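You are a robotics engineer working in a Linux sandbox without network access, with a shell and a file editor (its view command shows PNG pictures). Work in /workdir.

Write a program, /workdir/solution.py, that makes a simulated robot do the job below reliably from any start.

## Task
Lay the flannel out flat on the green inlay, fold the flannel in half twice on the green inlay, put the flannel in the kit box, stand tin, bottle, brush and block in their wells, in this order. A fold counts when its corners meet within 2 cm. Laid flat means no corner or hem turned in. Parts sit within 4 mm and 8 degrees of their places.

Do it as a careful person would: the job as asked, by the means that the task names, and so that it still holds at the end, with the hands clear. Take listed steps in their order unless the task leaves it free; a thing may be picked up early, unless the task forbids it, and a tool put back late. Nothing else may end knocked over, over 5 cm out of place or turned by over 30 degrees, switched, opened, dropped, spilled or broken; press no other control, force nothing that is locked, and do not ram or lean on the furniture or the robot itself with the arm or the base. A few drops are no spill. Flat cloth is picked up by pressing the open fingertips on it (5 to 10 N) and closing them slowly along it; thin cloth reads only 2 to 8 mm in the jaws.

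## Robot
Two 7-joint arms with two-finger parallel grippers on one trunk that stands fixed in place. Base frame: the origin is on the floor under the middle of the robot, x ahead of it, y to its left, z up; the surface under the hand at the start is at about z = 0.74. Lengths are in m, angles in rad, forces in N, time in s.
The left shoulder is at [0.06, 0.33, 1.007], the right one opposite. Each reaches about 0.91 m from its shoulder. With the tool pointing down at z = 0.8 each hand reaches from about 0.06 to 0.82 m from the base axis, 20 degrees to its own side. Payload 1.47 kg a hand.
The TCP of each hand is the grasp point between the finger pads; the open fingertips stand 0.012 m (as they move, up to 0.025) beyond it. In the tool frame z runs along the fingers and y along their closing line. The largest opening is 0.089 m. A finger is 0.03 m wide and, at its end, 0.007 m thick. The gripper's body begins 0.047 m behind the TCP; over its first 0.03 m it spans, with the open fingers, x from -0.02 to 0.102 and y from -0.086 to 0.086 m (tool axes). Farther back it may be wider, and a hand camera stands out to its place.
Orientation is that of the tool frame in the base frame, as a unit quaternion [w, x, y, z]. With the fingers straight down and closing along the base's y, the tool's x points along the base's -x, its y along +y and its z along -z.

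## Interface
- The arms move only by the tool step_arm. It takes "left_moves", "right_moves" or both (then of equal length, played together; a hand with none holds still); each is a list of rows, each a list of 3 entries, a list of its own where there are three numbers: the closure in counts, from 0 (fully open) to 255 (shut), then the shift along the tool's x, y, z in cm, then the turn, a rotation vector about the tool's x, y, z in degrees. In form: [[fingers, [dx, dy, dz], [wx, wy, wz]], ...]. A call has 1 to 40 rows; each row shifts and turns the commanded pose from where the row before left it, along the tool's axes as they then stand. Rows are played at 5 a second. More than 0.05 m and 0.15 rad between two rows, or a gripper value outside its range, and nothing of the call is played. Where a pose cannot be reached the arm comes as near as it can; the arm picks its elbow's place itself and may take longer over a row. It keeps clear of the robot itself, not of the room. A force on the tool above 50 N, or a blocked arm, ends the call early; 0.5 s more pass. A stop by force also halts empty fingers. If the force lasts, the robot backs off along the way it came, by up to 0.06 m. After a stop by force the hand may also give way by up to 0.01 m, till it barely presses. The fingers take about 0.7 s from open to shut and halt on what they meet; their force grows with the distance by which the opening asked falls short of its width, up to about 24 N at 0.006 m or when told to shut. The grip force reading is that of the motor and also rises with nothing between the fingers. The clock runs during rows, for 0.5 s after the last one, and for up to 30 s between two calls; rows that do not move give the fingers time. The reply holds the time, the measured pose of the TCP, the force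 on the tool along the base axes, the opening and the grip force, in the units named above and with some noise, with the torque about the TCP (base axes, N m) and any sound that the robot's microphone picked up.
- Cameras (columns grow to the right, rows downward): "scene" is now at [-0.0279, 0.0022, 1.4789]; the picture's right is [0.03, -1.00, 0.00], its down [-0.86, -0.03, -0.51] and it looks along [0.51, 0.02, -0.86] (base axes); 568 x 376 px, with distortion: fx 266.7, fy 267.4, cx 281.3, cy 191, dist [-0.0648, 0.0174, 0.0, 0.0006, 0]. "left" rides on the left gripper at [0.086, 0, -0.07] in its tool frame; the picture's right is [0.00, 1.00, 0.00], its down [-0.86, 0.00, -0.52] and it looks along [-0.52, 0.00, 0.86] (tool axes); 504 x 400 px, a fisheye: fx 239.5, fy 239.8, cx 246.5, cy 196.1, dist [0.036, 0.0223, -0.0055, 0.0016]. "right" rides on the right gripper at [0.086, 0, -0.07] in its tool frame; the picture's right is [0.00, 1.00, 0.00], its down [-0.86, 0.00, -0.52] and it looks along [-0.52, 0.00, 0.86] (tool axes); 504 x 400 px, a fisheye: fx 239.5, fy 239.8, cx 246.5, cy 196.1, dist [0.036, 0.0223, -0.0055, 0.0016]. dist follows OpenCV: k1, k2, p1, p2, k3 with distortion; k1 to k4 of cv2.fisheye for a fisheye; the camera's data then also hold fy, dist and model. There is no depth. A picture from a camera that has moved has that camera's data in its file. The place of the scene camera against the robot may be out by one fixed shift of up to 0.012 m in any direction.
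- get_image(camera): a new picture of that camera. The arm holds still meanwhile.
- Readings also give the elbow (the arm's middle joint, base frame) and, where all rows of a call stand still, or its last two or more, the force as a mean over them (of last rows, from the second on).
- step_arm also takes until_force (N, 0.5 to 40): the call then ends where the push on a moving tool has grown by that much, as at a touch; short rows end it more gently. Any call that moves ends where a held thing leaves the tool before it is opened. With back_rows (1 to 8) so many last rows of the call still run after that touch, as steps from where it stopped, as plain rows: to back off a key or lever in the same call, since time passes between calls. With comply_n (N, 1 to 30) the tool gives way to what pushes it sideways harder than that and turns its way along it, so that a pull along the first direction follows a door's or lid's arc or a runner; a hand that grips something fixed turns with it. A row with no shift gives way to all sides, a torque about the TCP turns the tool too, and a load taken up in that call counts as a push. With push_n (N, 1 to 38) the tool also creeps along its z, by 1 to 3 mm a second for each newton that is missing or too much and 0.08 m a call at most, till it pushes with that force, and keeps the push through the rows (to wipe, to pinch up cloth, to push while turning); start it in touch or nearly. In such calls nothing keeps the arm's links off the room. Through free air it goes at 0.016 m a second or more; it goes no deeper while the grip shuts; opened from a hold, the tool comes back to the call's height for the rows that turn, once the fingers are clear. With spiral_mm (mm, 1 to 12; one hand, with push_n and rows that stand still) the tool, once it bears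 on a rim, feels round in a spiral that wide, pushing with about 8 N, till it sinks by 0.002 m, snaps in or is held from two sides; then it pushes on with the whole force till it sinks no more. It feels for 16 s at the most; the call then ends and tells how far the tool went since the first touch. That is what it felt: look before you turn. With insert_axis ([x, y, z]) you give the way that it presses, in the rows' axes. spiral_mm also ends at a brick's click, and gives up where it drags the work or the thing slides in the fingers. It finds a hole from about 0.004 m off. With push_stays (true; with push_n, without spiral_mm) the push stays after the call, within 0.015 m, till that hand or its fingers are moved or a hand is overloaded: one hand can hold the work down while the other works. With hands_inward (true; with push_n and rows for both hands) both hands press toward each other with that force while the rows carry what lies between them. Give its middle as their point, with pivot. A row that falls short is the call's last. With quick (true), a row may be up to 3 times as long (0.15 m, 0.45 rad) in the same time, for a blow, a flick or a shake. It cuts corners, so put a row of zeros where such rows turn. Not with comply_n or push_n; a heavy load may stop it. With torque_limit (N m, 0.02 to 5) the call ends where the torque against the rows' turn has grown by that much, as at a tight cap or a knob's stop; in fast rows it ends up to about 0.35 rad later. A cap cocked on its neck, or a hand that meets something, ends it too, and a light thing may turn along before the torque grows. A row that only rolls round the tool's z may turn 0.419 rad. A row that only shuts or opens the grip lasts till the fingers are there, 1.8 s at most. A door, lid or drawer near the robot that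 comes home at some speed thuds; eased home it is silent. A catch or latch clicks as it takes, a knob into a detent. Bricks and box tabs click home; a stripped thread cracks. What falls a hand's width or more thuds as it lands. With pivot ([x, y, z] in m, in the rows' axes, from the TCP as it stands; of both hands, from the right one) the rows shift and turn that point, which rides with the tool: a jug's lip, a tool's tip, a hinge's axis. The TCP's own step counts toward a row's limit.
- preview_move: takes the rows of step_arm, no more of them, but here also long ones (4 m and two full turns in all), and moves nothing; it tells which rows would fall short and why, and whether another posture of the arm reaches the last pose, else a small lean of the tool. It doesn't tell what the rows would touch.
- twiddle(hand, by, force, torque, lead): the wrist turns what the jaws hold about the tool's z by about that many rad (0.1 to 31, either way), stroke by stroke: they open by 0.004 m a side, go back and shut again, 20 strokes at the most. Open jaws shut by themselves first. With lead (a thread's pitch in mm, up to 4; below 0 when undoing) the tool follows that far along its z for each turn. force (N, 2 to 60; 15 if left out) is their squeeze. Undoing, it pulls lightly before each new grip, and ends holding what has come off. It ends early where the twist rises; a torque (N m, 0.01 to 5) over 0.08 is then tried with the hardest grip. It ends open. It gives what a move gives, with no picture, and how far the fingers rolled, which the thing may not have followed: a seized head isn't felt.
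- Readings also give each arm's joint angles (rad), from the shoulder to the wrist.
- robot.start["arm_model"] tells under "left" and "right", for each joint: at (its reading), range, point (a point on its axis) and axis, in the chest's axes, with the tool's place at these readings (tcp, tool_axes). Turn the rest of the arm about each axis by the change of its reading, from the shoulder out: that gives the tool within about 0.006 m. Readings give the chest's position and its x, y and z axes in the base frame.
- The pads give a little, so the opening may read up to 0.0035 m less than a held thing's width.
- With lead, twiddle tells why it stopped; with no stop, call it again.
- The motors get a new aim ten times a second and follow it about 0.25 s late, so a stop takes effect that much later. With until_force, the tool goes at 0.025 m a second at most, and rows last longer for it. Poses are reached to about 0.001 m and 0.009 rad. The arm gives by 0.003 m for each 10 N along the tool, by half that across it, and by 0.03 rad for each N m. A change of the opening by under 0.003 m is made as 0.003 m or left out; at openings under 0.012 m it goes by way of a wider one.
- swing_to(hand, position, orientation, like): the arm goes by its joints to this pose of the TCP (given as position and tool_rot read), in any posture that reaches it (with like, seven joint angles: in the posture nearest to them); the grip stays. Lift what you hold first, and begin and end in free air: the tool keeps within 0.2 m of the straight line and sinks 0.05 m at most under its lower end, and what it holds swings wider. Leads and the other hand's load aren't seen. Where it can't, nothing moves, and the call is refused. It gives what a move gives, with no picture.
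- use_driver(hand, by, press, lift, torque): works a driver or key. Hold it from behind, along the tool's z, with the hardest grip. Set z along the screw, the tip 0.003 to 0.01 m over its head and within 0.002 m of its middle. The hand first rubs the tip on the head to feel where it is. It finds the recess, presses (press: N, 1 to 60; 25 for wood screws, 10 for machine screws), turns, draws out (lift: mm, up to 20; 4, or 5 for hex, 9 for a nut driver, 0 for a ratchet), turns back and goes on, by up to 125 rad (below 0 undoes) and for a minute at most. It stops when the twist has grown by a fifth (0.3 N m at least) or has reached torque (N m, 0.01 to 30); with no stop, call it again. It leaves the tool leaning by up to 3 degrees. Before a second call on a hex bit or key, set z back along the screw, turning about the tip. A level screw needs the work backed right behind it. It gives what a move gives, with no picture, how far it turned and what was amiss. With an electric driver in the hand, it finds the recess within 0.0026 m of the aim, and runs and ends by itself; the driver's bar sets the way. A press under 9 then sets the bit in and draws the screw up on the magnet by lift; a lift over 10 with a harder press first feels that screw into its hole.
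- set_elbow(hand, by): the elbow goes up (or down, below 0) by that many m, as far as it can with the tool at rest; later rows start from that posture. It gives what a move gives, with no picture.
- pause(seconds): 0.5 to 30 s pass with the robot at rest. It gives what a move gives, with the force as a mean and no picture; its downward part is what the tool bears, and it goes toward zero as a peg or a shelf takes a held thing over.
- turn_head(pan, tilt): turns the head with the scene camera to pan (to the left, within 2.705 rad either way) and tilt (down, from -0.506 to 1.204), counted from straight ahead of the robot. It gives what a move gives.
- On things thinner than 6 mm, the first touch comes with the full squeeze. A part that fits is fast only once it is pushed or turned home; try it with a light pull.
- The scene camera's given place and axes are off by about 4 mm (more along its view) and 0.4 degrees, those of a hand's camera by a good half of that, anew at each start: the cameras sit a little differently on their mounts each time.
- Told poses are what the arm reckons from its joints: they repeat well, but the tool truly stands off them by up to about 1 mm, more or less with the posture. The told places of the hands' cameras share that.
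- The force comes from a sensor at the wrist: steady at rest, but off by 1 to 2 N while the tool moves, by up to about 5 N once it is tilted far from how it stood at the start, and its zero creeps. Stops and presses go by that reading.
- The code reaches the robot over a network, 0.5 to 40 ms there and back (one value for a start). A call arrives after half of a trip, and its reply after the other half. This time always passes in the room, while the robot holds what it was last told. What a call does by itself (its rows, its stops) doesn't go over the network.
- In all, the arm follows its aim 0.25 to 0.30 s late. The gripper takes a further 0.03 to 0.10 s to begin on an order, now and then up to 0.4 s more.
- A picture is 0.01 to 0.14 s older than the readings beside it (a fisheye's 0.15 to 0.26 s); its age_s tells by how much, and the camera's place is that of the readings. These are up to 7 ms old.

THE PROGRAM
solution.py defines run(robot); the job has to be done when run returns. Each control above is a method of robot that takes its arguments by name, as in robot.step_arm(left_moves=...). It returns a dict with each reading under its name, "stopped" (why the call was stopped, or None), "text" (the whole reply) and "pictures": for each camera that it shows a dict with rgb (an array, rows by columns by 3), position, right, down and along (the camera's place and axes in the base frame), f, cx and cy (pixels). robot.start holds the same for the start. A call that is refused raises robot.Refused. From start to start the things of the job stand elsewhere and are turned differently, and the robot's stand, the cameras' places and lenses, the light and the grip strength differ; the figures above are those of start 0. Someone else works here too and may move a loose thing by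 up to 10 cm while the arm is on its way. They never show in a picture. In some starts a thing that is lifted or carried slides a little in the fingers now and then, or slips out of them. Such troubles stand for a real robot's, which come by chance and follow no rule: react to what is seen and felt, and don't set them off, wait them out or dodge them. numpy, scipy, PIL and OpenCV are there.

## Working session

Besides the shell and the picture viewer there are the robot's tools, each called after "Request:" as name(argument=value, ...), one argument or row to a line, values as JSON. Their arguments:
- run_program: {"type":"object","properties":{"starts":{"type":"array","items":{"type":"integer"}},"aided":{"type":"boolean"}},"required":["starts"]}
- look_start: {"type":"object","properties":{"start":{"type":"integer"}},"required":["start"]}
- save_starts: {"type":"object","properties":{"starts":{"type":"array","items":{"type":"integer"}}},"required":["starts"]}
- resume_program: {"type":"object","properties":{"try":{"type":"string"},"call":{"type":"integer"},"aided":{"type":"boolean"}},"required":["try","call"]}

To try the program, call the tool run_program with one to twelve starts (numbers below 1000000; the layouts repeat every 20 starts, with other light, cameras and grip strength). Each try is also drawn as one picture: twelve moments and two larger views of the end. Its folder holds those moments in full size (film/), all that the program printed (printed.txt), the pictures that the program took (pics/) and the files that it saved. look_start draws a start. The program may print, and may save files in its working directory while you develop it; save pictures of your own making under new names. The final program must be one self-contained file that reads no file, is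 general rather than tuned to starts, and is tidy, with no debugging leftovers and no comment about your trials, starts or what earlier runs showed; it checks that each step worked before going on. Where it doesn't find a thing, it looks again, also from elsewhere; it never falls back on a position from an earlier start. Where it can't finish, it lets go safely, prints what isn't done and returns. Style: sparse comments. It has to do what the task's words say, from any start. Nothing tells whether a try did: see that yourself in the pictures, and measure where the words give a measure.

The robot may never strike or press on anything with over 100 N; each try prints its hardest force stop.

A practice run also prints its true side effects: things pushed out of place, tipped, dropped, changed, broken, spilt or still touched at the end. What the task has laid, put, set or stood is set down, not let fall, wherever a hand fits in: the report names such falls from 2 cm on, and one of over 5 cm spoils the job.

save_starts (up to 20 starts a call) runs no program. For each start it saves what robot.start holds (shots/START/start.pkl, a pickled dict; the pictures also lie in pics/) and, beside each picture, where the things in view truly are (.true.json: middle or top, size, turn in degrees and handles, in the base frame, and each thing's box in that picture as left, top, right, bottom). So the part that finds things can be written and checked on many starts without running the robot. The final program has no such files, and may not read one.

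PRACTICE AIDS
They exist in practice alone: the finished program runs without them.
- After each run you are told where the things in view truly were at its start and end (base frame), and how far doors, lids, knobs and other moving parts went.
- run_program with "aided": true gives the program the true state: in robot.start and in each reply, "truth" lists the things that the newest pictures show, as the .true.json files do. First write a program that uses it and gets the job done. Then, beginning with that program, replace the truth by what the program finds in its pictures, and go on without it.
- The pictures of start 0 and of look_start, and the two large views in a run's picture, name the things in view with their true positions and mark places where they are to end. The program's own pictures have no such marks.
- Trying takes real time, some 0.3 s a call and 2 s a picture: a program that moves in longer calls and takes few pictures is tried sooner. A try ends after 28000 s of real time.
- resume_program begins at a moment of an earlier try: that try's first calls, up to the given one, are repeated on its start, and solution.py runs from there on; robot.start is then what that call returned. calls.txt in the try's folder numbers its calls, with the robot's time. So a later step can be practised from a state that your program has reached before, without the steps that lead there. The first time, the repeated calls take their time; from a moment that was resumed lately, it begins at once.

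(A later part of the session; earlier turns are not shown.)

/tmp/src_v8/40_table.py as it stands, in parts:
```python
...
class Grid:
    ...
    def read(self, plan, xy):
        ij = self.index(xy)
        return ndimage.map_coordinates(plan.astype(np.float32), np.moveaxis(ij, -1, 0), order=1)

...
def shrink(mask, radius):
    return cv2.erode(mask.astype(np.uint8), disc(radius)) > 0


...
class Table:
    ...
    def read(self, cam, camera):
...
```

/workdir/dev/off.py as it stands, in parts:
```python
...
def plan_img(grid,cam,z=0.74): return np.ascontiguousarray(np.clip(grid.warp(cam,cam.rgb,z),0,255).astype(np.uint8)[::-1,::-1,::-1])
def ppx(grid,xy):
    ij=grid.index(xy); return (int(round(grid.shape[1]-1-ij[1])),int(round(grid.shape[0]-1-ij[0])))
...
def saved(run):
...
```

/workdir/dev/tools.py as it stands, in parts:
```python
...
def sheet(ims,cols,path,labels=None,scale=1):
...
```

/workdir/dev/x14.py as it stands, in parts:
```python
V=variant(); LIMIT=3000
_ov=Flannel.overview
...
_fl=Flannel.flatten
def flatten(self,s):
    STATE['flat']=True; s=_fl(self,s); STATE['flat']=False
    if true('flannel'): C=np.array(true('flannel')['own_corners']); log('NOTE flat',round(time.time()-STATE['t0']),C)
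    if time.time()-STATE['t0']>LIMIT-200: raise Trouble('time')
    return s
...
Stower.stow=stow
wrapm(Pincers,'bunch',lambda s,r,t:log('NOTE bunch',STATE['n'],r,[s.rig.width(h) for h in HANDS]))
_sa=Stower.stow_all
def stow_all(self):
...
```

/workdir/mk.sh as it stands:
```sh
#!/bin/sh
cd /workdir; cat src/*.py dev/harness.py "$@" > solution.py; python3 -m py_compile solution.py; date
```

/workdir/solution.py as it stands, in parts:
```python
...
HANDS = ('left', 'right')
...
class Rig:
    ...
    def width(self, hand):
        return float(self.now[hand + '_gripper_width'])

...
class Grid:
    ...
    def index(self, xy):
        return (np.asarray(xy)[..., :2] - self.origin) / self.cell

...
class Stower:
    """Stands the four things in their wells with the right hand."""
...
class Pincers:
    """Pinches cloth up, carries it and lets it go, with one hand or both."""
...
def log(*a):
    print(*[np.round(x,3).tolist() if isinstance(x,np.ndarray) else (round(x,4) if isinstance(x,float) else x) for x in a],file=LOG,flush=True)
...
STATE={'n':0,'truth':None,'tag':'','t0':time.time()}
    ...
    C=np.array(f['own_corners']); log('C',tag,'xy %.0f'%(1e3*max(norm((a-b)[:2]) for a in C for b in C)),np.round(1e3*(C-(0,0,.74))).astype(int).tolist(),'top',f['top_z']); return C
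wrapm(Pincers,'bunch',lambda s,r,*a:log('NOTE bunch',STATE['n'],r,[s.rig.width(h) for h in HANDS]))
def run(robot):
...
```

```bash
cd /workdir; cat > /tmp/sg2.py <<'E'
exec(open('/workdir/dev/off.py').read())
new=cloth_plan; exec(open('/tmp/src_v8/50_cloth.py').read()); old=cloth_plan
ims=[];lb=[]
for n,k in((84,112),(85,46),(86,186),(86,343),(87,179),(87,202),(90,203),(92,47),(94,212),(89,199),(94,282)):
    t,rd=saved('runs/065_start%d'%n); c=rd(k); a,(b,kn)=old(t,c)[0],new(t,c); im=plan_img(t.grid,c,0.743); f=lambda a:a[::-1,::-1]
    im[f(b&~a)]=im[f(b&~a)]*0.6+(100,0,0); im[f(~kn)]//=3; im[f(b&~shrink(b,1))]=(0,0,255)
    x,y=ppx(t.grid,t.grid.xy[b].mean(0)); im=np.pad(im,((120,120),(120,120),(0,0))); ims.append(cv2.resize(im[y+10:y+230,x+10:x+230],(380,380))); lb.append('%d %d'%(n,k))
d=pickle.load(open('runs/071_start47/p019_over.pkl','rb')); ims.append(np.ascontiguousarray(d['pic']['rgb'][10:390,60:440,::-1])); lb.append('071')
sheet(ims,4,'/tmp/a.png',lb,1)
E
python /tmp/sg2.py
```

```text
(no output)
```

View /tmp/a.png

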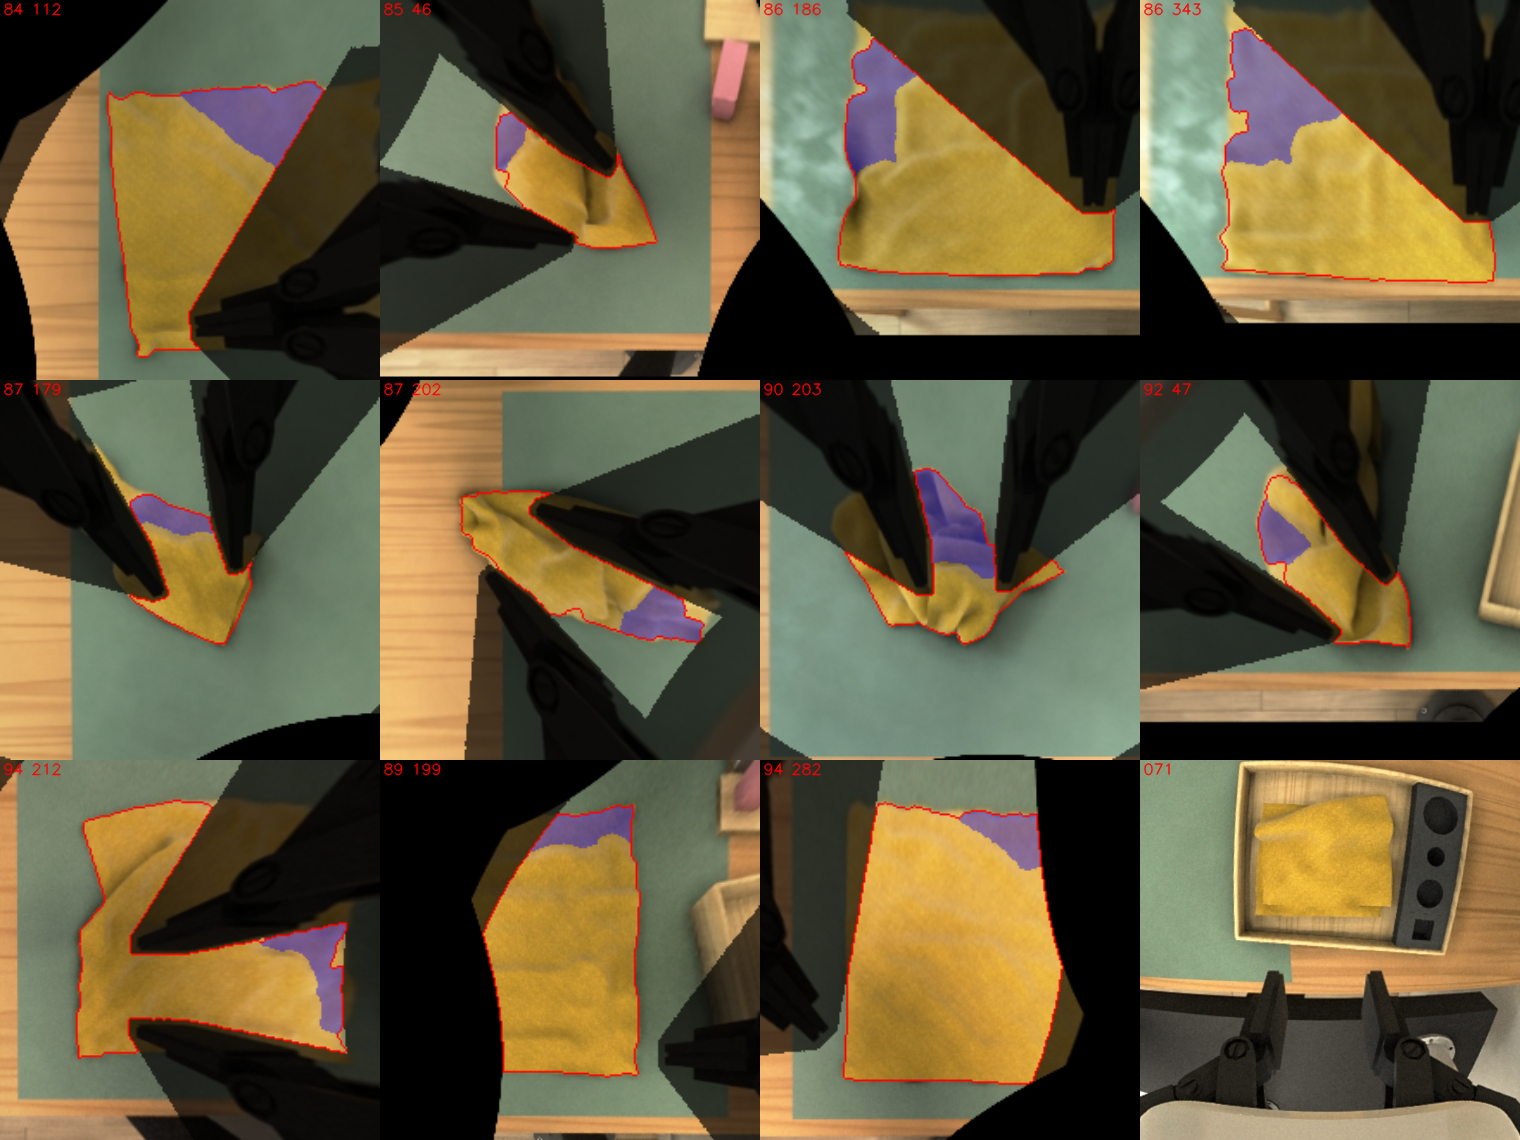

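```bash
cd /workdir; cp -r src /tmp/src_v9; python - <<'E'
s=open('dev/x14.py').read()
s=s.replace("def flatten(self,s):\n    STATE['flat']=True; s=_fl(self,s);","def flatten(self,s,st):\n    log('NOTE flatten',st,self.rig.now['t']); STATE['flat']=True; s=_fl(self,s,st);")
s=s[:s.index('_sa=Stower.stow_all')]
s=s.replace("LIMIT=3000","LIMIT=3200").replace("lambda s,r,t:log('NOTE bunch'","lambda s,r,*a:log('NOTE bunch'")
s+='''_up=Pincers.unpinch
def unpinch(self,hands,*a,**k):
    if k.get('widths'): log('NOTE refuse',[self.rig.width(h) for h in HANDS])
    return _up(self,hands,*a,**k)
Pincers.unpinch=unpinch
'''
open('dev/x15.py','w').write(s)
E
cat dev/x15.py | head -16; grep -n "lambda s,r,[a-z]*:" dev/h3.py dev/x15.py | cut -c1-140; rm -rf state/v*; ./mk.sh dev/h2.py dev/h3.py dev/x15.py; python -m pyflakes solution.py 2>/dev/null | head; timeout 200 python dev/drycloth.py 0 5 2>&1 | cut -c1-400
```

```text
V=variant(); LIMIT=3200
_ov=Flannel.overview
def overview(self,*a,**k):
    if STATE.get('flat') and time.time()-STATE['t0']>LIMIT: raise Trouble('time')
    return _ov(self,*a,**k)
Flannel.overview=overview
_fl=Flannel.flatten
def flatten(self,s,st):
    log('NOTE flatten',st,self.rig.now['t']); STATE['flat']=True; s=_fl(self,s,st); STATE['flat']=False
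    if true('flannel'): C=np.array(true('flannel')['own_corners']); log('NOTE flat',round(time.time()-STATE['t0']),C)
    if time.time()-STATE['t0']>LIMIT-200: raise Trouble('time')
    return s
Flannel.flatten=flatten
wrapm(Pincers,'choose',lambda s,p,paths,pinches=(None,),*a:list(pinches)==[None] and log('NOTE',p[0] and ('E%d'%(p[0][0][3]) if p[0][0][3] else 'flat')))
wrapm(Pincers,'gather',lambda s,r,t:log('NOTE gather',STATE['n'],r,[s.rig.width(h) for h in HANDS]))
wrapm(Scene,'box_moved',lambda s,r,*a:log('NOTE boxmoved',STATE['n'],r),'bm')
dev/x15.py:15:wrapm(Pincers,'gather',lambda s,r,t:log('NOTE gather',STATE['n'],r,[s.rig.width(h) for h in HANDS]))
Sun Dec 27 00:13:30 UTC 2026
0 [0.47 0.1 ] -0.02 [E28,0] heap(27,41s) [flat0] kite1(29,24s) [E28,0] heap(27,35s) [flat0] kite1(29,20s) [flat0] near(29,24s) [E10,0] far(9,24s) [flat0] L(29,25s) [flat0] R(29,25s) [E10,0] Rhem(9,21s) [E10,0] Lhem(20,25s) [flat0] tri(29,20s) sq(0,17s) sq(0,18s) p0 0(0,8s) p1 0(0,12s) p2 0(0,8s) p3 0(0,9s) m0(0,9s) m1(0,12s) w0 TRUE(0,10s) w1 TRUE(0,8s) w2 TRUE(0,8s) w3 TRUE(0,8s) [E10,0] turn1(9,
5 [0.58 0.05] -0.03 [E10,0] heap(14,42s) [flat0] kite1(41,20s) [E10,0] heap(14,41s) [flat0] kite1(41,20s) [flat0] near(41,24s) [E10,0] far(9,19s) [flat0] L(41,25s) [flat0] R(41,25s) [E10,0] Rhem(17,21s) [E10,0] Lhem(20,25s) [flat0] tri(41,20s) sq(0,17s) sq(0,14s) p0 0(0,12s) p1 0(0,12s) p2 0(0,9s) p3 0(0,12s) m0(0,12s) m1(0,8s) w0 TRUE(0,10s) w1 TRUE(0,8s) w2 TRUE(0,10s) w3 TRUE(0,8s) [E10,0] turn
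```

Request:
run_program(
  starts=[96,97,98,99,100,101,102,103,104,105,106,107],
  aided=true,
)

```text
start 96: the program ran to its end; ended at 698 s after 343 calls; force stops 0; side effects: none; picture: runs/072_start96/film.png
truly, at the start (base frame, m): flannel middle [0.481, 0.102, 0.753], its own corners [[0.597, 0.106, 0.741], [0.492, 0.088, 0.74], [0.314, 0.075, 0.741], [0.514, 0.169, 0.741]], 26% lying open; green inlay top [0.57, 0.15, 0.74], turned -90.0 degrees; kit box top [0.467, -0.308, 0.746], turned -17.0 degrees; kit box middle [0.477, -0.277, 0.755], turned -17.0 degrees; polish tin middle [0.676, -0.28, 0.763], turned -107.0 degrees; cleaner bottle middle [0.678, -0.333, 0.782], turned -92.0 degrees; round brush middle [0.683, -0.197, 0.773], turned -92.0 degrees; buffing block middle [0.788, -0.121, 0.752], turned -87.0 degrees; small goods board middle [0.682, -0.233, 0.743], turned -92.0 degrees
truly, at the end (base frame, m): flannel middle [0.592, 0.154, 0.745], its own corners [[0.477, 0.234, 0.741], [0.582, -0.036, 0.753], [0.474, 0.066, 0.743], [0.574, 0.342, 0.749]], 50% lying open; green inlay top [0.57, 0.15, 0.74], turned -90.0 degrees; kit box top [0.467, -0.308, 0.746], turned -17.0 degrees; kit box middle [0.477, -0.277, 0.755], turned -17.0 degrees; polish tin middle [0.676, -0.28, 0.763], turned -107.0 degrees; cleaner bottle middle [0.678, -0.333, 0.782], turned -92.0 degrees; round brush middle [0.683, -0.197, 0.773], turned -92.0 degrees; buffing block middle [0.788, -0.121, 0.752], turned -87.0 degrees; small goods board middle [0.682, -0.233, 0.743], turned -92.0 degrees; purple t-shirt middle [0.563, 0.729, 0.772], its own corners (two of the hem, then the upper outer ends) [[0.484, 0.725, 0.741], [0.556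, 0.733, 0.741], [0.612, 0.631, 0.741], [0.508, 0.806, 0.741]], the middle of its top edge [0.647, 0.707, 0.745], 20% lying open
Not put away: flannel, tin, bottle, brush, block (time)

start 97: the program ran to its end; ended at 607 s after 323 calls; force stops 0; side effects: none; picture: runs/072_start97/film.png
truly, at the start (base frame, m): flannel middle [0.458, 0.144, 0.756], its own corners [[0.544, 0.224, 0.741], [0.467, 0.155, 0.741], [0.346, 0.001, 0.741], [0.445, 0.224, 0.741]], 30% lying open; green inlay top [0.47, 0.15, 0.74], turned -90.0 degrees; kit box top [0.411, -0.145, 0.746], turned 177.0 degrees; kit box middle [0.409, -0.178, 0.755], turned 177.0 degrees; polish tin middle [0.622, -0.252, 0.763], turned -78.0 degrees; cleaner bottle middle [0.567, -0.35, 0.776], turned 133.0 degrees; round brush middle [0.671, -0.147, 0.757], turned 103.0 degrees; buffing block middle [0.594, -0.119, 0.776], turned -78.0 degrees; small goods board middle [0.615, -0.217, 0.743], turned -78.0 degrees
truly, at the end (base frame, m): flannel middle [0.405, -0.138, 0.754], its own corners [[0.357, -0.056, 0.762], [0.34, -0.08, 0.747], [0.342, -0.057, 0.748], [0.342, -0.058, 0.753]], 22% lying open; green inlay top [0.47, 0.15, 0.74], turned -90.0 degrees; kit box top [0.417, -0.143, 0.746], turned 176.0 degrees; kit box middle [0.414, -0.176, 0.755], turned 176.0 degrees; polish tin middle [0.474, -0.277, 0.765], turned -94.0 degrees; cleaner bottle middle [0.423, -0.273, 0.784], turned 128.0 degrees; round brush middle [0.379, -0.27, 0.775], turned 93.0 degrees; buffing block middle [0.333, -0.266, 0.778], turned -94.0 degrees; small goods board middle [0.615, -0.217, 0.743], turned -78.0 degrees; purple t-shirt middle [0.463, 0.729, 0.772], its own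 corners (two of the hem, then the upper outer ends) [[0.384, 0.725, 0.741], [0.456, 0.733, 0.741], [0.512, 0.631, 0.741], [0.408, 0.806, 0.741]], the middle of its top edge [0.547, 0.707, 0.745], 20% lying open

start 98: the program ran to its end; ended at 660 s after 345 calls; force stops 0; side effects: none; picture: runs/072_start98/film.png
truly, at the start (base frame, m): flannel middle [0.451, 0.144, 0.758], its own corners [[0.554, 0.159, 0.741], [0.449, 0.142, 0.741], [0.331, 0.103, 0.766], [0.503, 0.139, 0.782]], 19% lying open; green inlay top [0.47, 0.15, 0.74], turned -90.0 degrees; kit box top [0.354, -0.216, 0.746], turned -81.0 degrees; kit box middle [0.387, -0.211, 0.755], turned -81.0 degrees; polish tin middle [0.59, -0.246, 0.763], turned -90.0 degrees; cleaner bottle middle [0.613, -0.379, 0.751], turned 0.0 degrees; round brush middle [0.604, -0.171, 0.773], turned -18.0 degrees; buffing block middle [0.59, -0.11, 0.776], turned -90.0 degrees; small goods board middle [0.59, -0.21, 0.743], turned -90.0 degrees
truly, at the end (base frame, m): flannel middle [0.412, 0.156, 0.742], its own corners [[0.258, -0.007, 0.741], [0.252, 0.305, 0.741], [0.563, 0.317, 0.745], [0.569, 0.011, 0.751]], 98% lying open; green inlay top [0.47, 0.15, 0.74], turned -90.0 degrees; kit box top [0.354, -0.216, 0.746], turned -81.0 degrees; kit box middle [0.387, -0.211, 0.755], turned -81.0 degrees; polish tin middle [0.59, -0.246, 0.763], turned -90.0 degrees; cleaner bottle middle [0.613, -0.379, 0.751], turned 0.0 degrees; round brush middle [0.604, -0.171, 0.773], turned -18.0 degrees; buffing block middle [0.59, -0.11, 0.776], turned -90.0 degrees; small goods board middle [0.59, -0.21, 0.743], turned -90.0 degrees; purple t-shirt middle [0.463, 0.73, 0.772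], its own corners (two of the hem, then the upper outer ends) [[0.384, 0.725, 0.741], [0.456, 0.734, 0.741], [0.512, 0.631, 0.741], [0.408, 0.806, 0.741]], the middle of its top edge [0.547, 0.707, 0.745], 20% lying open
Not put away: flannel, tin, bottle, brush, block (time)

start 99: the program ran to its end; ended at 830 s after 449 calls; force stops 0; side effects: none; picture: runs/072_start99/film.png
truly, at the start (base frame, m): flannel middle [0.483, 0.117, 0.755], its own corners [[0.559, 0.2, 0.741], [0.465, 0.146, 0.741], [0.39, -0.029, 0.741], [0.486, 0.185, 0.741]], 30% lying open; green inlay top [0.52, 0.15, 0.74], turned -90.0 degrees; kit box top [0.414, -0.166, 0.746], turned -85.0 degrees; kit box middle [0.447, -0.163, 0.755], turned -85.0 degrees; polish tin middle [0.64, -0.246, 0.763], turned -90.0 degrees; cleaner bottle middle [0.708, -0.315, 0.751], turned -90.0 degrees; round brush middle [0.63, -0.172, 0.773], turned 149.0 degrees; buffing block middle [0.729, -0.226, 0.752], turned -113.0 degrees; small goods board middle [0.64, -0.21, 0.743], turned -90.0 degrees
truly, at the end (base frame, m): flannel middle [0.414, -0.162, 0.753], its own corners [[0.335, -0.088, 0.752], [0.314, -0.146, 0.758], [0.323, -0.117, 0.751], [0.324, -0.108, 0.751]], 25% lying open; green inlay top [0.52, 0.15, 0.74], turned -90.0 degrees; kit box top [0.412, -0.153, 0.746], turned -85.0 degrees; kit box middle [0.444, -0.151, 0.755], turned -85.0 degrees; polish tin middle [0.536, -0.076, 0.765], turned 5.0 degrees; cleaner bottle middle [0.54, -0.125, 0.784], turned 27.0 degrees; round brush middle [0.543, -0.17, 0.775], turned 42.0 degrees; buffing block middle [0.548, -0.216, 0.778], turned -175.0 degrees; small goods board middle [0.64, -0.21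, 0.743], turned -90.0 degrees; purple t-shirt middle [0.513, 0.73, 0.772], its own corners (two of the hem, then the upper outer ends) [[0.434, 0.725, 0.741], [0.506, 0.734, 0.741], [0.562, 0.631, 0.741], [0.458, 0.806, 0.741]], the middle of its top edge [0.597, 0.707, 0.745], 20% lying open

start 100: the program ran to its end; ended at 867 s after 469 calls; force stops 0; side effects: none; picture: runs/072_start100/film.png
truly, at the start (base frame, m): flannel middle [0.469, 0.105, 0.756], its own corners [[0.581, 0.131, 0.741], [0.478, 0.104, 0.74], [0.302, 0.063, 0.741], [0.522, 0.137, 0.749]], 26% lying open; green inlay top [0.47, 0.1, 0.74], turned -90.0 degrees; kit box top [0.343, -0.265, 0.746], turned -109.0 degrees; kit box middle [0.374, -0.276, 0.755], turned -109.0 degrees; polish tin middle [0.622, -0.325, 0.763], turned 105.0 degrees; cleaner bottle middle [0.623, -0.411, 0.751], turned -173.0 degrees; round brush middle [0.633, -0.209, 0.773], turned 112.0 degrees; buffing block middle [0.606, -0.161, 0.776], turned -126.0 degrees; small goods board middle [0.614, -0.243, 0.743], turned -82.0 degrees
truly, at the end (base frame, m): flannel middle [0.335, -0.259, 0.753], its own corners [[0.292, -0.162, 0.749], [0.29, -0.164, 0.749], [0.307, -0.168, 0.76], [0.285, -0.179, 0.751]], 22% lying open; green inlay top [0.47, 0.1, 0.74], turned -90.0 degrees; kit box top [0.343, -0.266, 0.746], turned -109.0 degrees; kit box middle [0.374, -0.277, 0.755], turned -109.0 degrees; polish tin middle [0.487, -0.245, 0.765], turned 177.0 degrees; cleaner bottle middle [0.472, -0.292, 0.784], turned -130.0 degrees; round brush middle [0.457, -0.336, 0.775], turned -158.0 degrees; buffing block middle [0.443, -0.378, 0.778], turned -109.0 degrees; small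 goods board middle [0.614, -0.243, 0.743], turned -82.0 degrees; purple t-shirt middle [0.463, 0.679, 0.772], its own corners (two of the hem, then the upper outer ends) [[0.384, 0.675, 0.741], [0.456, 0.683, 0.741], [0.512, 0.581, 0.741], [0.408, 0.756, 0.741]], the middle of its top edge [0.547, 0.657, 0.745], 20% lying open

start 101: the program ran to its end; ended at 612 s after 317 calls; force stops 0; side effects: none; picture: runs/072_start101/film.png
truly, at the start (base frame, m): flannel middle [0.405, 0.153, 0.754], its own corners [[0.519, 0.179, 0.741], [0.415, 0.157, 0.741], [0.26, 0.087, 0.741], [0.404, 0.235, 0.741]], 26% lying open; green inlay top [0.47, 0.15, 0.74], turned -90.0 degrees; kit box top [0.419, -0.174, 0.746], turned 92.0 degrees; kit box middle [0.386, -0.175, 0.755], turned 92.0 degrees; polish tin middle [0.634, -0.228, 0.763], turned 42.0 degrees; cleaner bottle middle [0.584, -0.308, 0.782], turned 58.0 degrees; round brush middle [0.615, -0.119, 0.773], turned -27.0 degrees; buffing block middle [0.632, -0.071, 0.776], turned 8.0 degrees; small goods board middle [0.606, -0.189, 0.743], turned -88.0 degrees
truly, at the end (base frame, m): flannel middle [0.418, -0.173, 0.752], its own corners [[0.337, -0.104, 0.747], [0.352, -0.098, 0.747], [0.354, -0.091, 0.757], [0.35, -0.096, 0.751]], 24% lying open; green inlay top [0.47, 0.15, 0.74], turned -90.0 degrees; kit box top [0.42, -0.172, 0.746], turned 92.0 degrees; kit box middle [0.387, -0.173, 0.755], turned 92.0 degrees; polish tin middle [0.293, -0.242, 0.765], turned -61.0 degrees; cleaner bottle middle [0.291, -0.193, 0.784], turned 150.0 degrees; round brush middle [0.288, -0.147, 0.775], turned 22.0 degrees; buffing block middle [0.288, -0.101, 0.778], turned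 92.0 degrees; small goods board middle [0.606, -0.189, 0.743], turned -88.0 degrees; purple t-shirt middle [0.463, 0.73, 0.772], its own corners (two of the hem, then the upper outer ends) [[0.384, 0.725, 0.741], [0.456, 0.734, 0.741], [0.512, 0.631, 0.741], [0.408, 0.806, 0.741]], the middle of its top edge [0.547, 0.707, 0.745], 20% lying open

start 102: the program ran to its end; ended at 808 s after 414 calls; force stops 0; side effects: none; picture: runs/072_start102/film.png
truly, at the start (base frame, m): flannel middle [0.479, -0.01, 0.754], its own corners [[0.618, -0.016, 0.742], [0.493, -0.021, 0.741], [0.353, -0.102, 0.741], [0.458, 0.07, 0.741]], 28% lying open; green inlay top [0.52, 0.05, 0.74], turned -90.0 degrees; kit box top [0.391, -0.314, 0.746], turned -89.0 degrees; kit box middle [0.424, -0.314, 0.755], turned -89.0 degrees; polish tin middle [0.621, -0.355, 0.763], turned -112.0 degrees; cleaner bottle middle [0.616, -0.471, 0.751], turned -3.0 degrees; round brush middle [0.646, -0.253, 0.773], turned -109.0 degrees; buffing block middle [0.586, -0.203, 0.767], turned 92.0 degrees; small goods board middle [0.64, -0.31, 0.743], turned -90.0 degrees
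truly, at the end (base frame, m): flannel middle [0.537, 0.067, 0.745], its own corners [[0.395, -0.044, 0.741], [0.522, 0.171, 0.741], [0.48, 0.181, 0.751], [0.556, -0.11, 0.742]], 52% lying open; green inlay top [0.52, 0.05, 0.74], turned -90.0 degrees; kit box top [0.391, -0.314, 0.746], turned -89.0 degrees; kit box middle [0.424, -0.314, 0.755], turned -89.0 degrees; polish tin middle [0.621, -0.355, 0.763], turned -112.0 degrees; cleaner bottle middle [0.616, -0.471, 0.751], turned -3.0 degrees; round brush middle [0.646, -0.253, 0.773], turned -109.0 degrees; buffing block middle [0.586, -0.203, 0.767], turned 92.0 degrees; small goods board middle [0.64, -0.31, 0.743], turned -90.0 degrees; purple t-shirt middle [0.513, 0.63, 0.772], its own corners (two of the hem, then the upper outer ends) [[0.434, 0.625, 0.741], [0.506, 0.634, 0.741], [0.562, 0.531, 0.741], [0.458, 0.706, 0.741]], the middle of its top edge [0.597, 0.607, 0.745], 20% lying open
Not put away: flannel, tin, bottle, brush, block (time)

start 103: the program ran to its end; ended at 832 s after 453 calls; force stops 0; side effects: none; picture: runs/072_start103/film.png
truly, at the start (base frame, m): flannel middle [0.432, 0.085, 0.758], its own corners [[0.535, 0.14, 0.748], [0.467, 0.081, 0.74], [0.329, -0.033, 0.741], [0.382, 0.193, 0.741]], 28% lying open; green inlay top [0.47, 0.15, 0.74], turned -90.0 degrees; kit box top [0.366, -0.334, 0.746], turned -25.0 degrees; kit box middle [0.38, -0.304, 0.755], turned -25.0 degrees; polish tin middle [0.607, -0.277, 0.763], turned -91.0 degrees; cleaner bottle middle [0.577, -0.347, 0.782], turned 173.0 degrees; round brush middle [0.608, -0.205, 0.773], turned -91.0 degrees; buffing block middle [0.597, -0.08, 0.77], turned -179.0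 degrees; small goods board middle [0.608, -0.241, 0.743], turned -91.0 degrees
truly, at the end (base frame, m): flannel middle [0.374, -0.34, 0.752], its own corners [[0.335, -0.244, 0.754], [0.333, -0.246, 0.749], [0.32, -0.248, 0.747], [0.338, -0.247, 0.748]], 25% lying open; green inlay top [0.47, 0.15, 0.74], turned -90.0 degrees; kit box top [0.366, -0.334, 0.746], turned -25.0 degrees; kit box middle [0.38, -0.304, 0.755], turned -25.0 degrees; polish tin middle [0.361, -0.188, 0.765], turned -145.0 degrees; cleaner bottle middle [0.407, -0.209, 0.784], turned 154.0 degrees; round brush middle [0.447, -0.228, 0.775], turned -127.0 degrees; buffing block middle [0.489, -0.248, 0.778], turned 155.0 degrees; small goods board middle [0.608, -0.241, 0.743], turned -91.0 degrees; purple t-shirt middle [0.463, 0.729, 0.772], its own corners (two of the hem, then the upper outer ends) [[0.384, 0.725, 0.741], [0.456, 0.733, 0.741], [0.512, 0.631, 0.741], [0.408, 0.806, 0.741]], the middle of its top edge [0.547, 0.707, 0.745], 20% lying open

start 104: the program ran to its end; ended at 693 s after 368 calls; force stops 0; side effects: none; picture: runs/072_start104/film.png
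truly, at the start (base frame, m): flannel middle [0.396, 0.075, 0.756], its own corners [[0.509, 0.09, 0.752], [0.406, 0.073, 0.74], [0.253, 0.061, 0.741], [0.433, 0.121, 0.747]], 27% lying open; green inlay top [0.47, 0.1, 0.74], turned -90.0 degrees; kit box top [0.363, -0.247, 0.746], turned 176.0 degrees; kit box middle [0.361, -0.28, 0.755], turned 176.0 degrees; polish tin middle [0.541, -0.3, 0.76], turned -94.0 degrees; cleaner bottle middle [0.544, -0.203, 0.776], turned 0.0 degrees; round brush middle [0.667, -0.386, 0.757], turned -93.0 degrees; buffing block middle [0.65, -0.088, 0.752], turned 164.0 degrees; small goods board middle [0.59, -0.26, 0.743], turned -90.0 degrees
truly, at the end (base frame, m): flannel middle [0.36, -0.251, 0.751], its own corners [[0.287, -0.172, 0.747], [0.304, -0.177, 0.764], [0.291, -0.175, 0.752], [0.288, -0.176, 0.75]], 24% lying open; green inlay top [0.47, 0.1, 0.74], turned -90.0 degrees; kit box top [0.363, -0.247, 0.746], turned 176.0 degrees; kit box middle [0.361, -0.28, 0.755], turned 176.0 degrees; polish tin middle [0.419, -0.381, 0.765], turned -147.0 degrees; cleaner bottle middle [0.37, -0.379, 0.784], turned -16.0 degrees; round brush middle [0.325, -0.375, 0.775], turned -19.0 degrees; buffing block middle [0.28, -0.372, 0.778], turned -94.0 degrees; small goods board middle [0.59, -0.26, 0.743], turned -90.0 degrees; purple t-shirt middle [0.463, 0.679, 0.772], its own corners (two of the hem, then the upper outer ends) [[0.384, 0.675, 0.741], [0.456, 0.683, 0.741], [0.512, 0.581, 0.741], [0.408, 0.756, 0.741]], the middle of its top edge [0.547, 0.657, 0.745], 20% lying open

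start 105: the program ran to its end; ended at 698 s after 383 calls; force stops 0; side effects: none; picture: runs/072_start105/film.png
truly, at the start (base frame, m): flannel middle [0.578, -0.015, 0.757], its own corners [[0.679, 0.05, 0.741], [0.576, 0.007, 0.741], [0.438, -0.136, 0.741], [0.609, 0.041, 0.742]], 30% lying open; green inlay top [0.57, 0.05, 0.74], turned -90.0 degrees; kit box top [0.436, -0.371, 0.746], turned -89.0 degrees; kit box middle [0.469, -0.371, 0.755], turned -89.0 degrees; polish tin middle [0.704, -0.337, 0.763], turned 31.0 degrees; cleaner bottle middle [0.629, -0.423, 0.766], turned 43.0 degrees; round brush middle [0.716, -0.267, 0.773], turned 93.0 degrees; buffing block middle [0.612, -0.218, 0.752], turned -102.0 degrees; small goods board middle [0.696, -0.317, 0.743], turned -93.0 degrees
truly, at the end (base frame, m): flannel middle [0.431, -0.374, 0.752], its own corners [[0.352, -0.303, 0.754], [0.365, -0.312, 0.754], [0.353, -0.305, 0.747], [0.356, -0.304, 0.75]], 23% lying open; green inlay top [0.57, 0.05, 0.74], turned -90.0 degrees; kit box top [0.436, -0.371, 0.746], turned -89.0 degrees; kit box middle [0.469, -0.371, 0.755], turned -89.0 degrees; polish tin middle [0.565, -0.303, 0.765], turned 90.0 degrees; cleaner bottle middle [0.565, -0.354, 0.784], turned 132.0 degrees; round brush middle [0.566, -0.399, 0.775], turned -2.0 degrees; buffing block middle [0.567, -0.445, 0.778], turned -179.0 degrees; small goods board middle [0.696, -0.317, 0.743], turned -93.0 degrees; purple t-shirt middle [0.563, 0.63, 0.772], its own corners (two of the hem, then the upper outer ends) [[0.484, 0.625, 0.741], [0.556, 0.634, 0.741], [0.612, 0.531, 0.741], [0.508, 0.706, 0.741]], the middle of its top edge [0.647, 0.607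, 0.745], 20% lying open

start 106: the program ran to its end; ended at 680 s after 317 calls; force stops 0; side effects: none; picture: runs/072_start106/film.png
truly, at the start (base frame, m): flannel middle [0.563, 0.195, 0.757], its own corners [[0.664, 0.249, 0.741], [0.554, 0.229, 0.741], [0.406, 0.108, 0.741], [0.605, 0.249, 0.762]], 29% lying open; green inlay top [0.62, 0.2, 0.74], turned -90.0 degrees; kit box top [0.543, -0.209, 0.746], turned 5.0 degrees; kit box middle [0.54, -0.176, 0.755], turned 5.0 degrees; polish tin middle [0.721, -0.194, 0.763], turned -84.0 degrees; cleaner bottle middle [0.751, -0.273, 0.782], turned -163.0 degrees; round brush middle [0.74, -0.131, 0.773], turned 84.0 degrees; buffing block middle [0.731, -0.077, 0.776], turned -7.0 degrees; small goods board middle [0.717, -0.158, 0.743], turned -84.0 degrees
truly, at the end (base frame, m): flannel middle [0.55, 0.17, 0.742], its own corners [[0.7, 0.33, 0.741], [0.71, 0.024, 0.753], [0.408, 0.006, 0.741], [0.397, 0.311, 0.755]], 95% lying open; green inlay top [0.62, 0.2, 0.74], turned -90.0 degrees; kit box top [0.543, -0.209, 0.746], turned 5.0 degrees; kit box middle [0.54, -0.176, 0.755], turned 5.0 degrees; polish tin middle [0.721, -0.194, 0.763], turned -84.0 degrees; cleaner bottle middle [0.751, -0.273, 0.782], turned -163.0 degrees; round brush middle [0.74, -0.131, 0.773], turned 84.0 degrees; buffing block middle [0.731, -0.077, 0.776], turned -7.0 degrees; small goods board middle [0.717, -0.158, 0.743], turned -84.0 degrees; purple t-shirt middle [0.613, 0.779, 0.772], its own corners (two of the hem, then the upper outer ends) [[0.534, 0.775, 0.741], [0.606, 0.783, 0.741], [0.662, 0.681, 0.741], [0.558, 0.856, 0.741]], the middle of its top edge [0.697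, 0.757, 0.745], 20% lying open
Not put away: flannel, tin, bottle, brush, block (time)

start 107: the program ran to its end; ended at 658 s after 351 calls; force stops 0; side effects: none; picture: runs/072_start107/film.png
truly, at the start (base frame, m): flannel middle [0.433, 0.14, 0.756], its own corners [[0.543, 0.164, 0.741], [0.435, 0.138, 0.741], [0.283, 0.102, 0.741], [0.439, 0.207, 0.741]], 25% lying open; green inlay top [0.47, 0.15, 0.74], turned -90.0 degrees; kit box top [0.402, -0.146, 0.746], turned 175.0 degrees; kit box middle [0.4, -0.179, 0.755], turned 175.0 degrees; polish tin middle [0.594, -0.255, 0.763], turned -42.0 degrees; cleaner bottle middle [0.598, -0.379, 0.751], turned -172.0 degrees; round brush middle [0.594, -0.171, 0.773], turned -83.0 degrees; buffing block middle [0.576, -0.051, 0.752], turned 109.0 degrees; small goods board middle [0.598, -0.207, 0.743], turned -83.0 degrees
truly, at the end (base frame, m): flannel middle [0.41, -0.14, 0.751], its own corners [[0.345, -0.062, 0.757], [0.346, -0.056, 0.747], [0.347, -0.053, 0.75], [0.343, -0.067, 0.751]], 25% lying open; green inlay top [0.47, 0.15, 0.74], turned -90.0 degrees; kit box top [0.406, -0.146, 0.746], turned 176.0 degrees; kit box middle [0.404, -0.179, 0.755], turned 176.0 degrees; polish tin middle [0.462, -0.28, 0.765], turned -61.0 degrees; cleaner bottle middle [0.412, -0.276, 0.784], turned 13.0 degrees; round brush middle [0.368, -0.274, 0.775], turned -101.0 degrees; buffing block middle [0.322, -0.27, 0.778], turned 176.0 degrees; small goods board middle [0.598, -0.207, 0.743], turned -83.0 degrees; purple t-shirt middle [0.463, 0.73, 0.772], its own corners (two of the hem, then the upper outer ends) [[0.384, 0.725, 0.741], [0.456, 0.734, 0.741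], [0.512, 0.631, 0.741], [0.408, 0.806, 0.741]], the middle of its top edge [0.547, 0.707, 0.745], 20% lying open
```

```bash
cd /workdir; for d in $(ls -d runs/072_start* | sort -V); do echo == $d; grep -E "NOTE (flatten|flat [0-9]|refuse|gather|fold2|jog|bunch|box |trouble|items)|^END|CRASH|^MOVED" $d/log.txt | sed 's/NOTE //; s/, /,/g' | cut -c1-130; done
```

```text
== runs/072_start96
flatten False 52.3
flat 989 [[0.681,-0.042,0.742],[0.685,0.271,0.748],[0.374,0.273,0.747],[0.366,-0.032,0.741]]
gather 165 True [0.0035,0.0038]
fold2 xy 19 3d 19 [[-10,0,3],[1,-6,2],[9,3,1],[0,3,6]] stagger 0.58
jog xy 17 3d 20 [[-9,3,12],[4,-8,7],[6,-4,1],[0,8,12]] stagger 0.29
bunch 192 True [0.0049,0.0032]
box xy 99 3d 102 [[6,21,11],[19,6,10],[-41,-53,37],[18,26,12]] False
flatten False 380.1
trouble Trouble('time')
END 343 3738
== runs/072_start97
flatten False 57.8
flat 832 [[0.359,0.011,0.749],[0.342,0.323,0.741],[0.657,0.334,0.744],[0.671,0.021,0.741]]
gather 141 True [0.004,0.0036]
fold2 xy 13 3d 15 [[-1,0,14],[7,1,1],[1,-1,2],[-6,1,6]] stagger 0.43
bunch 160 True [0.0068,0.004]
box xy 30 3d 33 [[13,7,21],[-5,-18,7],[-3,7,8],[-3,5,13]] True
box xy 30 3d 33 [[13,7,21],[-5,-18,7],[-3,7,8],[-3,5,13]] True
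items 1445
END 323 2268
== runs/072_start98
flatten False 53.4
flat 3118 [[0.258,-0.007,0.741],[0.252,0.305,0.741],[0.563,0.317,0.745],[0.569,0.011,0.751]]
trouble Trouble('time')
END 345 3121
== runs/072_start99
flatten False 59.2
flat 847 [[0.335,0.013,0.744],[0.32,0.329,0.741],[0.634,0.346,0.744],[0.649,0.03,0.741]]
gather 160 True [0.0035,0.007]
fold2 xy 17 3d 17 [[-5,1,8],[7,5,1],[1,3,5],[-5,-8,5]] stagger 0.61
jog xy 11 3d 19 [[-5,2,16],[6,2,1],[2,0,9],[-2,-4,10]] stagger 0.94
jog xy 9 3d 23 [[-4,3,22],[5,1,1],[2,-1,10],[-2,-3,13]] stagger 0.96
jog xy 10 3d 24 [[-3,4,23],[4,-3,1],[3,-3,12],[-3,1,14]] stagger 0.70
refuse [0.0109,0.0038]
bunch 206 False [0.0723,0.072]
bunch 221 True [0.0102,0.0038]
box xy 64 3d 64 [[12,28,12],[-11,-32,17],[-2,-2,11],[1,7,11]] True
box xy 64 3d 64 [[12,28,12],[-11,-32,17],[-2,-2,11],[1,7,11]] True
items 1805
END 449 2787
== runs/072_start100
flatten False 59.2
flat 1086 [[0.66,-0.073,0.741],[0.666,0.238,0.741],[0.353,0.252,0.741],[0.348,-0.061,0.749]]
flatten False 300.9
flat 2098 [[0.583,0.257,0.741],[0.267,0.234,0.743],[0.289,-0.074,0.742],[0.6,-0.055,0.748]]
gather 279 True [0.0033,0.0044]
fold2 xy 34 3d 34 [[-2,11,5],[1,12,3],[2,-3,8],[-1,-22,1]] stagger 1.12
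jog xy 30 3d 30 [[-2,10,3],[-2,8,2],[1,1,15],[1,-20,1]] stagger 0.96
jog xy 24 3d 24 [[-3,7,3],[0,8,1],[-1,2,17],[3,-16,1]] stagger 0.42
bunch 314 True [0.0048,0.0085]
box xy 25 3d 26 [[-1,7,9],[-3,5,9],[13,0,20],[-9,-11,11]] True
box xy 25 3d 26 [[-1,7,9],[-3,5,9],[13,0,20],[-9,-11,11]] True
items 2849
END 469 3431
== runs/072_start101
flatten False 56.1
flat 1060 [[0.575,0.34,0.744],[0.271,0.308,0.75],[0.286,0.002,0.747],[0.598,0.024,0.741]]
gather 143 True [0.0027,0.0031]
fold2 xy 21 3d 21 [[-8,-5,1],[11,4,1],[1,0,12],[-3,0,4]] stagger 0.87
jog xy 15 3d 17 [[-6,-3,1],[8,1,1],[1,3,15],[-3,0,8]] stagger 0.44
refuse [0.0041,0.0085]
bunch 173 False [0.0724,0.0721]
bunch 188 True [0.0048,0.0044]
box xy 22 3d 24 [[-11,-7,7],[4,-1,7],[6,7,16],[2,1,11]] True
box xy 22 3d 24 [[-11,-7,7],[4,-1,7],[6,7,16],[2,1,11]] True
items 2056
END 317 2589
== runs/072_start102
flatten False 53.8
flat 741 [[0.68,0.169,0.746],[0.367,0.169,0.741],[0.37,-0.144,0.743],[0.681,-0.142,0.742]]
gather 138 True [0.0036,0.0041]
fold2 xy 42 3d 43 [[-7,-1,5],[-1,-5,2],[20,17,3],[-12,-10,11]] stagger 2.30
flatten True 260.4
flat 1606 [[0.378,0.183,0.744],[0.371,-0.128,0.741],[0.68,-0.14,0.741],[0.684,0.175,0.743]]
refuse [0.0084,0.0029]
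refuse [0.0079,0.0077]
gather 237 True [0.0031,0.0089]
fold2 xy 36 3d 36 [[-8,-7,1],[16,-10,4],[4,24,6],[-12,-7,5]] stagger 1.50
jog xy 40 3d 40 [[-7,-5,1],[16,-14,8],[1,23,7],[-11,-5,4]] stagger 2.34
flatten True 481.8
flat 2899 [[0.654,-0.122,0.744],[0.641,0.195,0.741],[0.327,0.183,0.741],[0.338,-0.13,0.743]]
gather 376 True [0.0036,0.0029]
fold2 xy 32 3d 32 [[5,13,6],[-13,-13,1],[7,5,5],[0,-4,13]] stagger 2.41
flatten True 735.4
trouble Trouble('time')
END 414 3780
== runs/072_start103
flatten False 56.2
flat 2287 [[0.273,-0.016,0.742],[0.58,0.006,0.75],[0.556,0.318,0.741],[0.248,0.291,0.741]]
gather 291 True [0.0028,0.0028]
fold2 xy 21 3d 21 [[3,6,8],[-2,-3,1],[-8,-8,1],[8,5,4]] stagger 1.28
jog xy 13 3d 13 [[1,3,9],[0,-1,3],[-6,-4,1],[6,1,3]] stagger 0.83
jog xy 12 3d 14 [[-1,4,12],[0,-1,3],[-5,-4,1],[5,2,3]] stagger 0.17
bunch 326 True [0.0053,0.0038]
box xy 18 3d 18 [[4,2,14],[2,0,9],[-12,-2,7],[7,-1,9]] True
box xy 18 3d 18 [[4,2,14],[2,0,9],[-12,-2,7],[7,-1,9]] True
items 2994
END 453 3383
== runs/072_start104
flatten False 58.3
flat 1178 [[0.278,0.318,0.746],[0.277,0.007,0.749],[0.581,0.006,0.745],[0.592,0.313,0.745]]
gather 150 True [0.0038,0.0032]
fold2 xy 10 3d 19 [[4,5,2],[2,-1,20],[-2,-2,4],[-4,-1,3]] stagger 0.44
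bunch 169 True [0.0046,0.0035]
box xy 18 3d 25 [[-6,3,7],[12,-2,24],[-2,0,12],[-5,-1,10]] True
box xy 18 3d 25 [[-6,3,7],[12,-2,24],[-2,0,12],[-5,-1,10]] True
items 1827
END 368 2573
== runs/072_start105
flatten False 57.0
flat 917 [[0.679,-0.116,0.744],[0.37,-0.132,0.741],[0.349,0.176,0.742],[0.664,0.188,0.745]]
refuse [0.0044,0.0025]
gather 164 True [0.0044,0.0029]
fold2 xy 16 3d 17 [[-4,9,1],[7,-3,4],[-1,-3,1],[-3,-3,2]] stagger 1.34
jog xy 14 3d 15 [[-4,8,9],[5,-3,12],[0,-4,1],[-1,-3,7]] stagger 0.76
jog xy 14 3d 18 [[-5,8,15],[5,-3,18],[1,-3,1],[-1,-1,9]] stagger 0.82
bunch 199 True [0.0055,0.0036]
box xy 16 3d 16 [[-4,3,14],[9,-6,14],[-3,1,7],[0,2,10]] True
box xy 16 3d 16 [[-4,3,14],[9,-6,14],[-3,1,7],[0,2,10]] True
items 1738
END 383 2339
== runs/072_start106
flatten False 56.3
trouble Trouble('time')
END 317 3240
== runs/072_start107
flatten False 59.3
flat 675 [[0.279,0.045,0.743],[0.268,0.358,0.742],[0.579,0.374,0.746],[0.594,0.062,0.741]]
gather 120 True [0.0039,0.0035]
fold2 xy 10 3d 10 [[-1,1,8],[5,2,1],[-1,1,2],[-3,-4,3]] stagger 0.32
bunch 139 True [0.0062,0.0043]
box xy 16 3d 16 [[0,-3,17],[1,4,7],[2,7,10],[-2,-8,11]] True
box xy 16 3d 16 [[0,-3,17],[1,4,7],[2,7,10],[-2,-8,11]] True
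items 1327
END 351 2131
```

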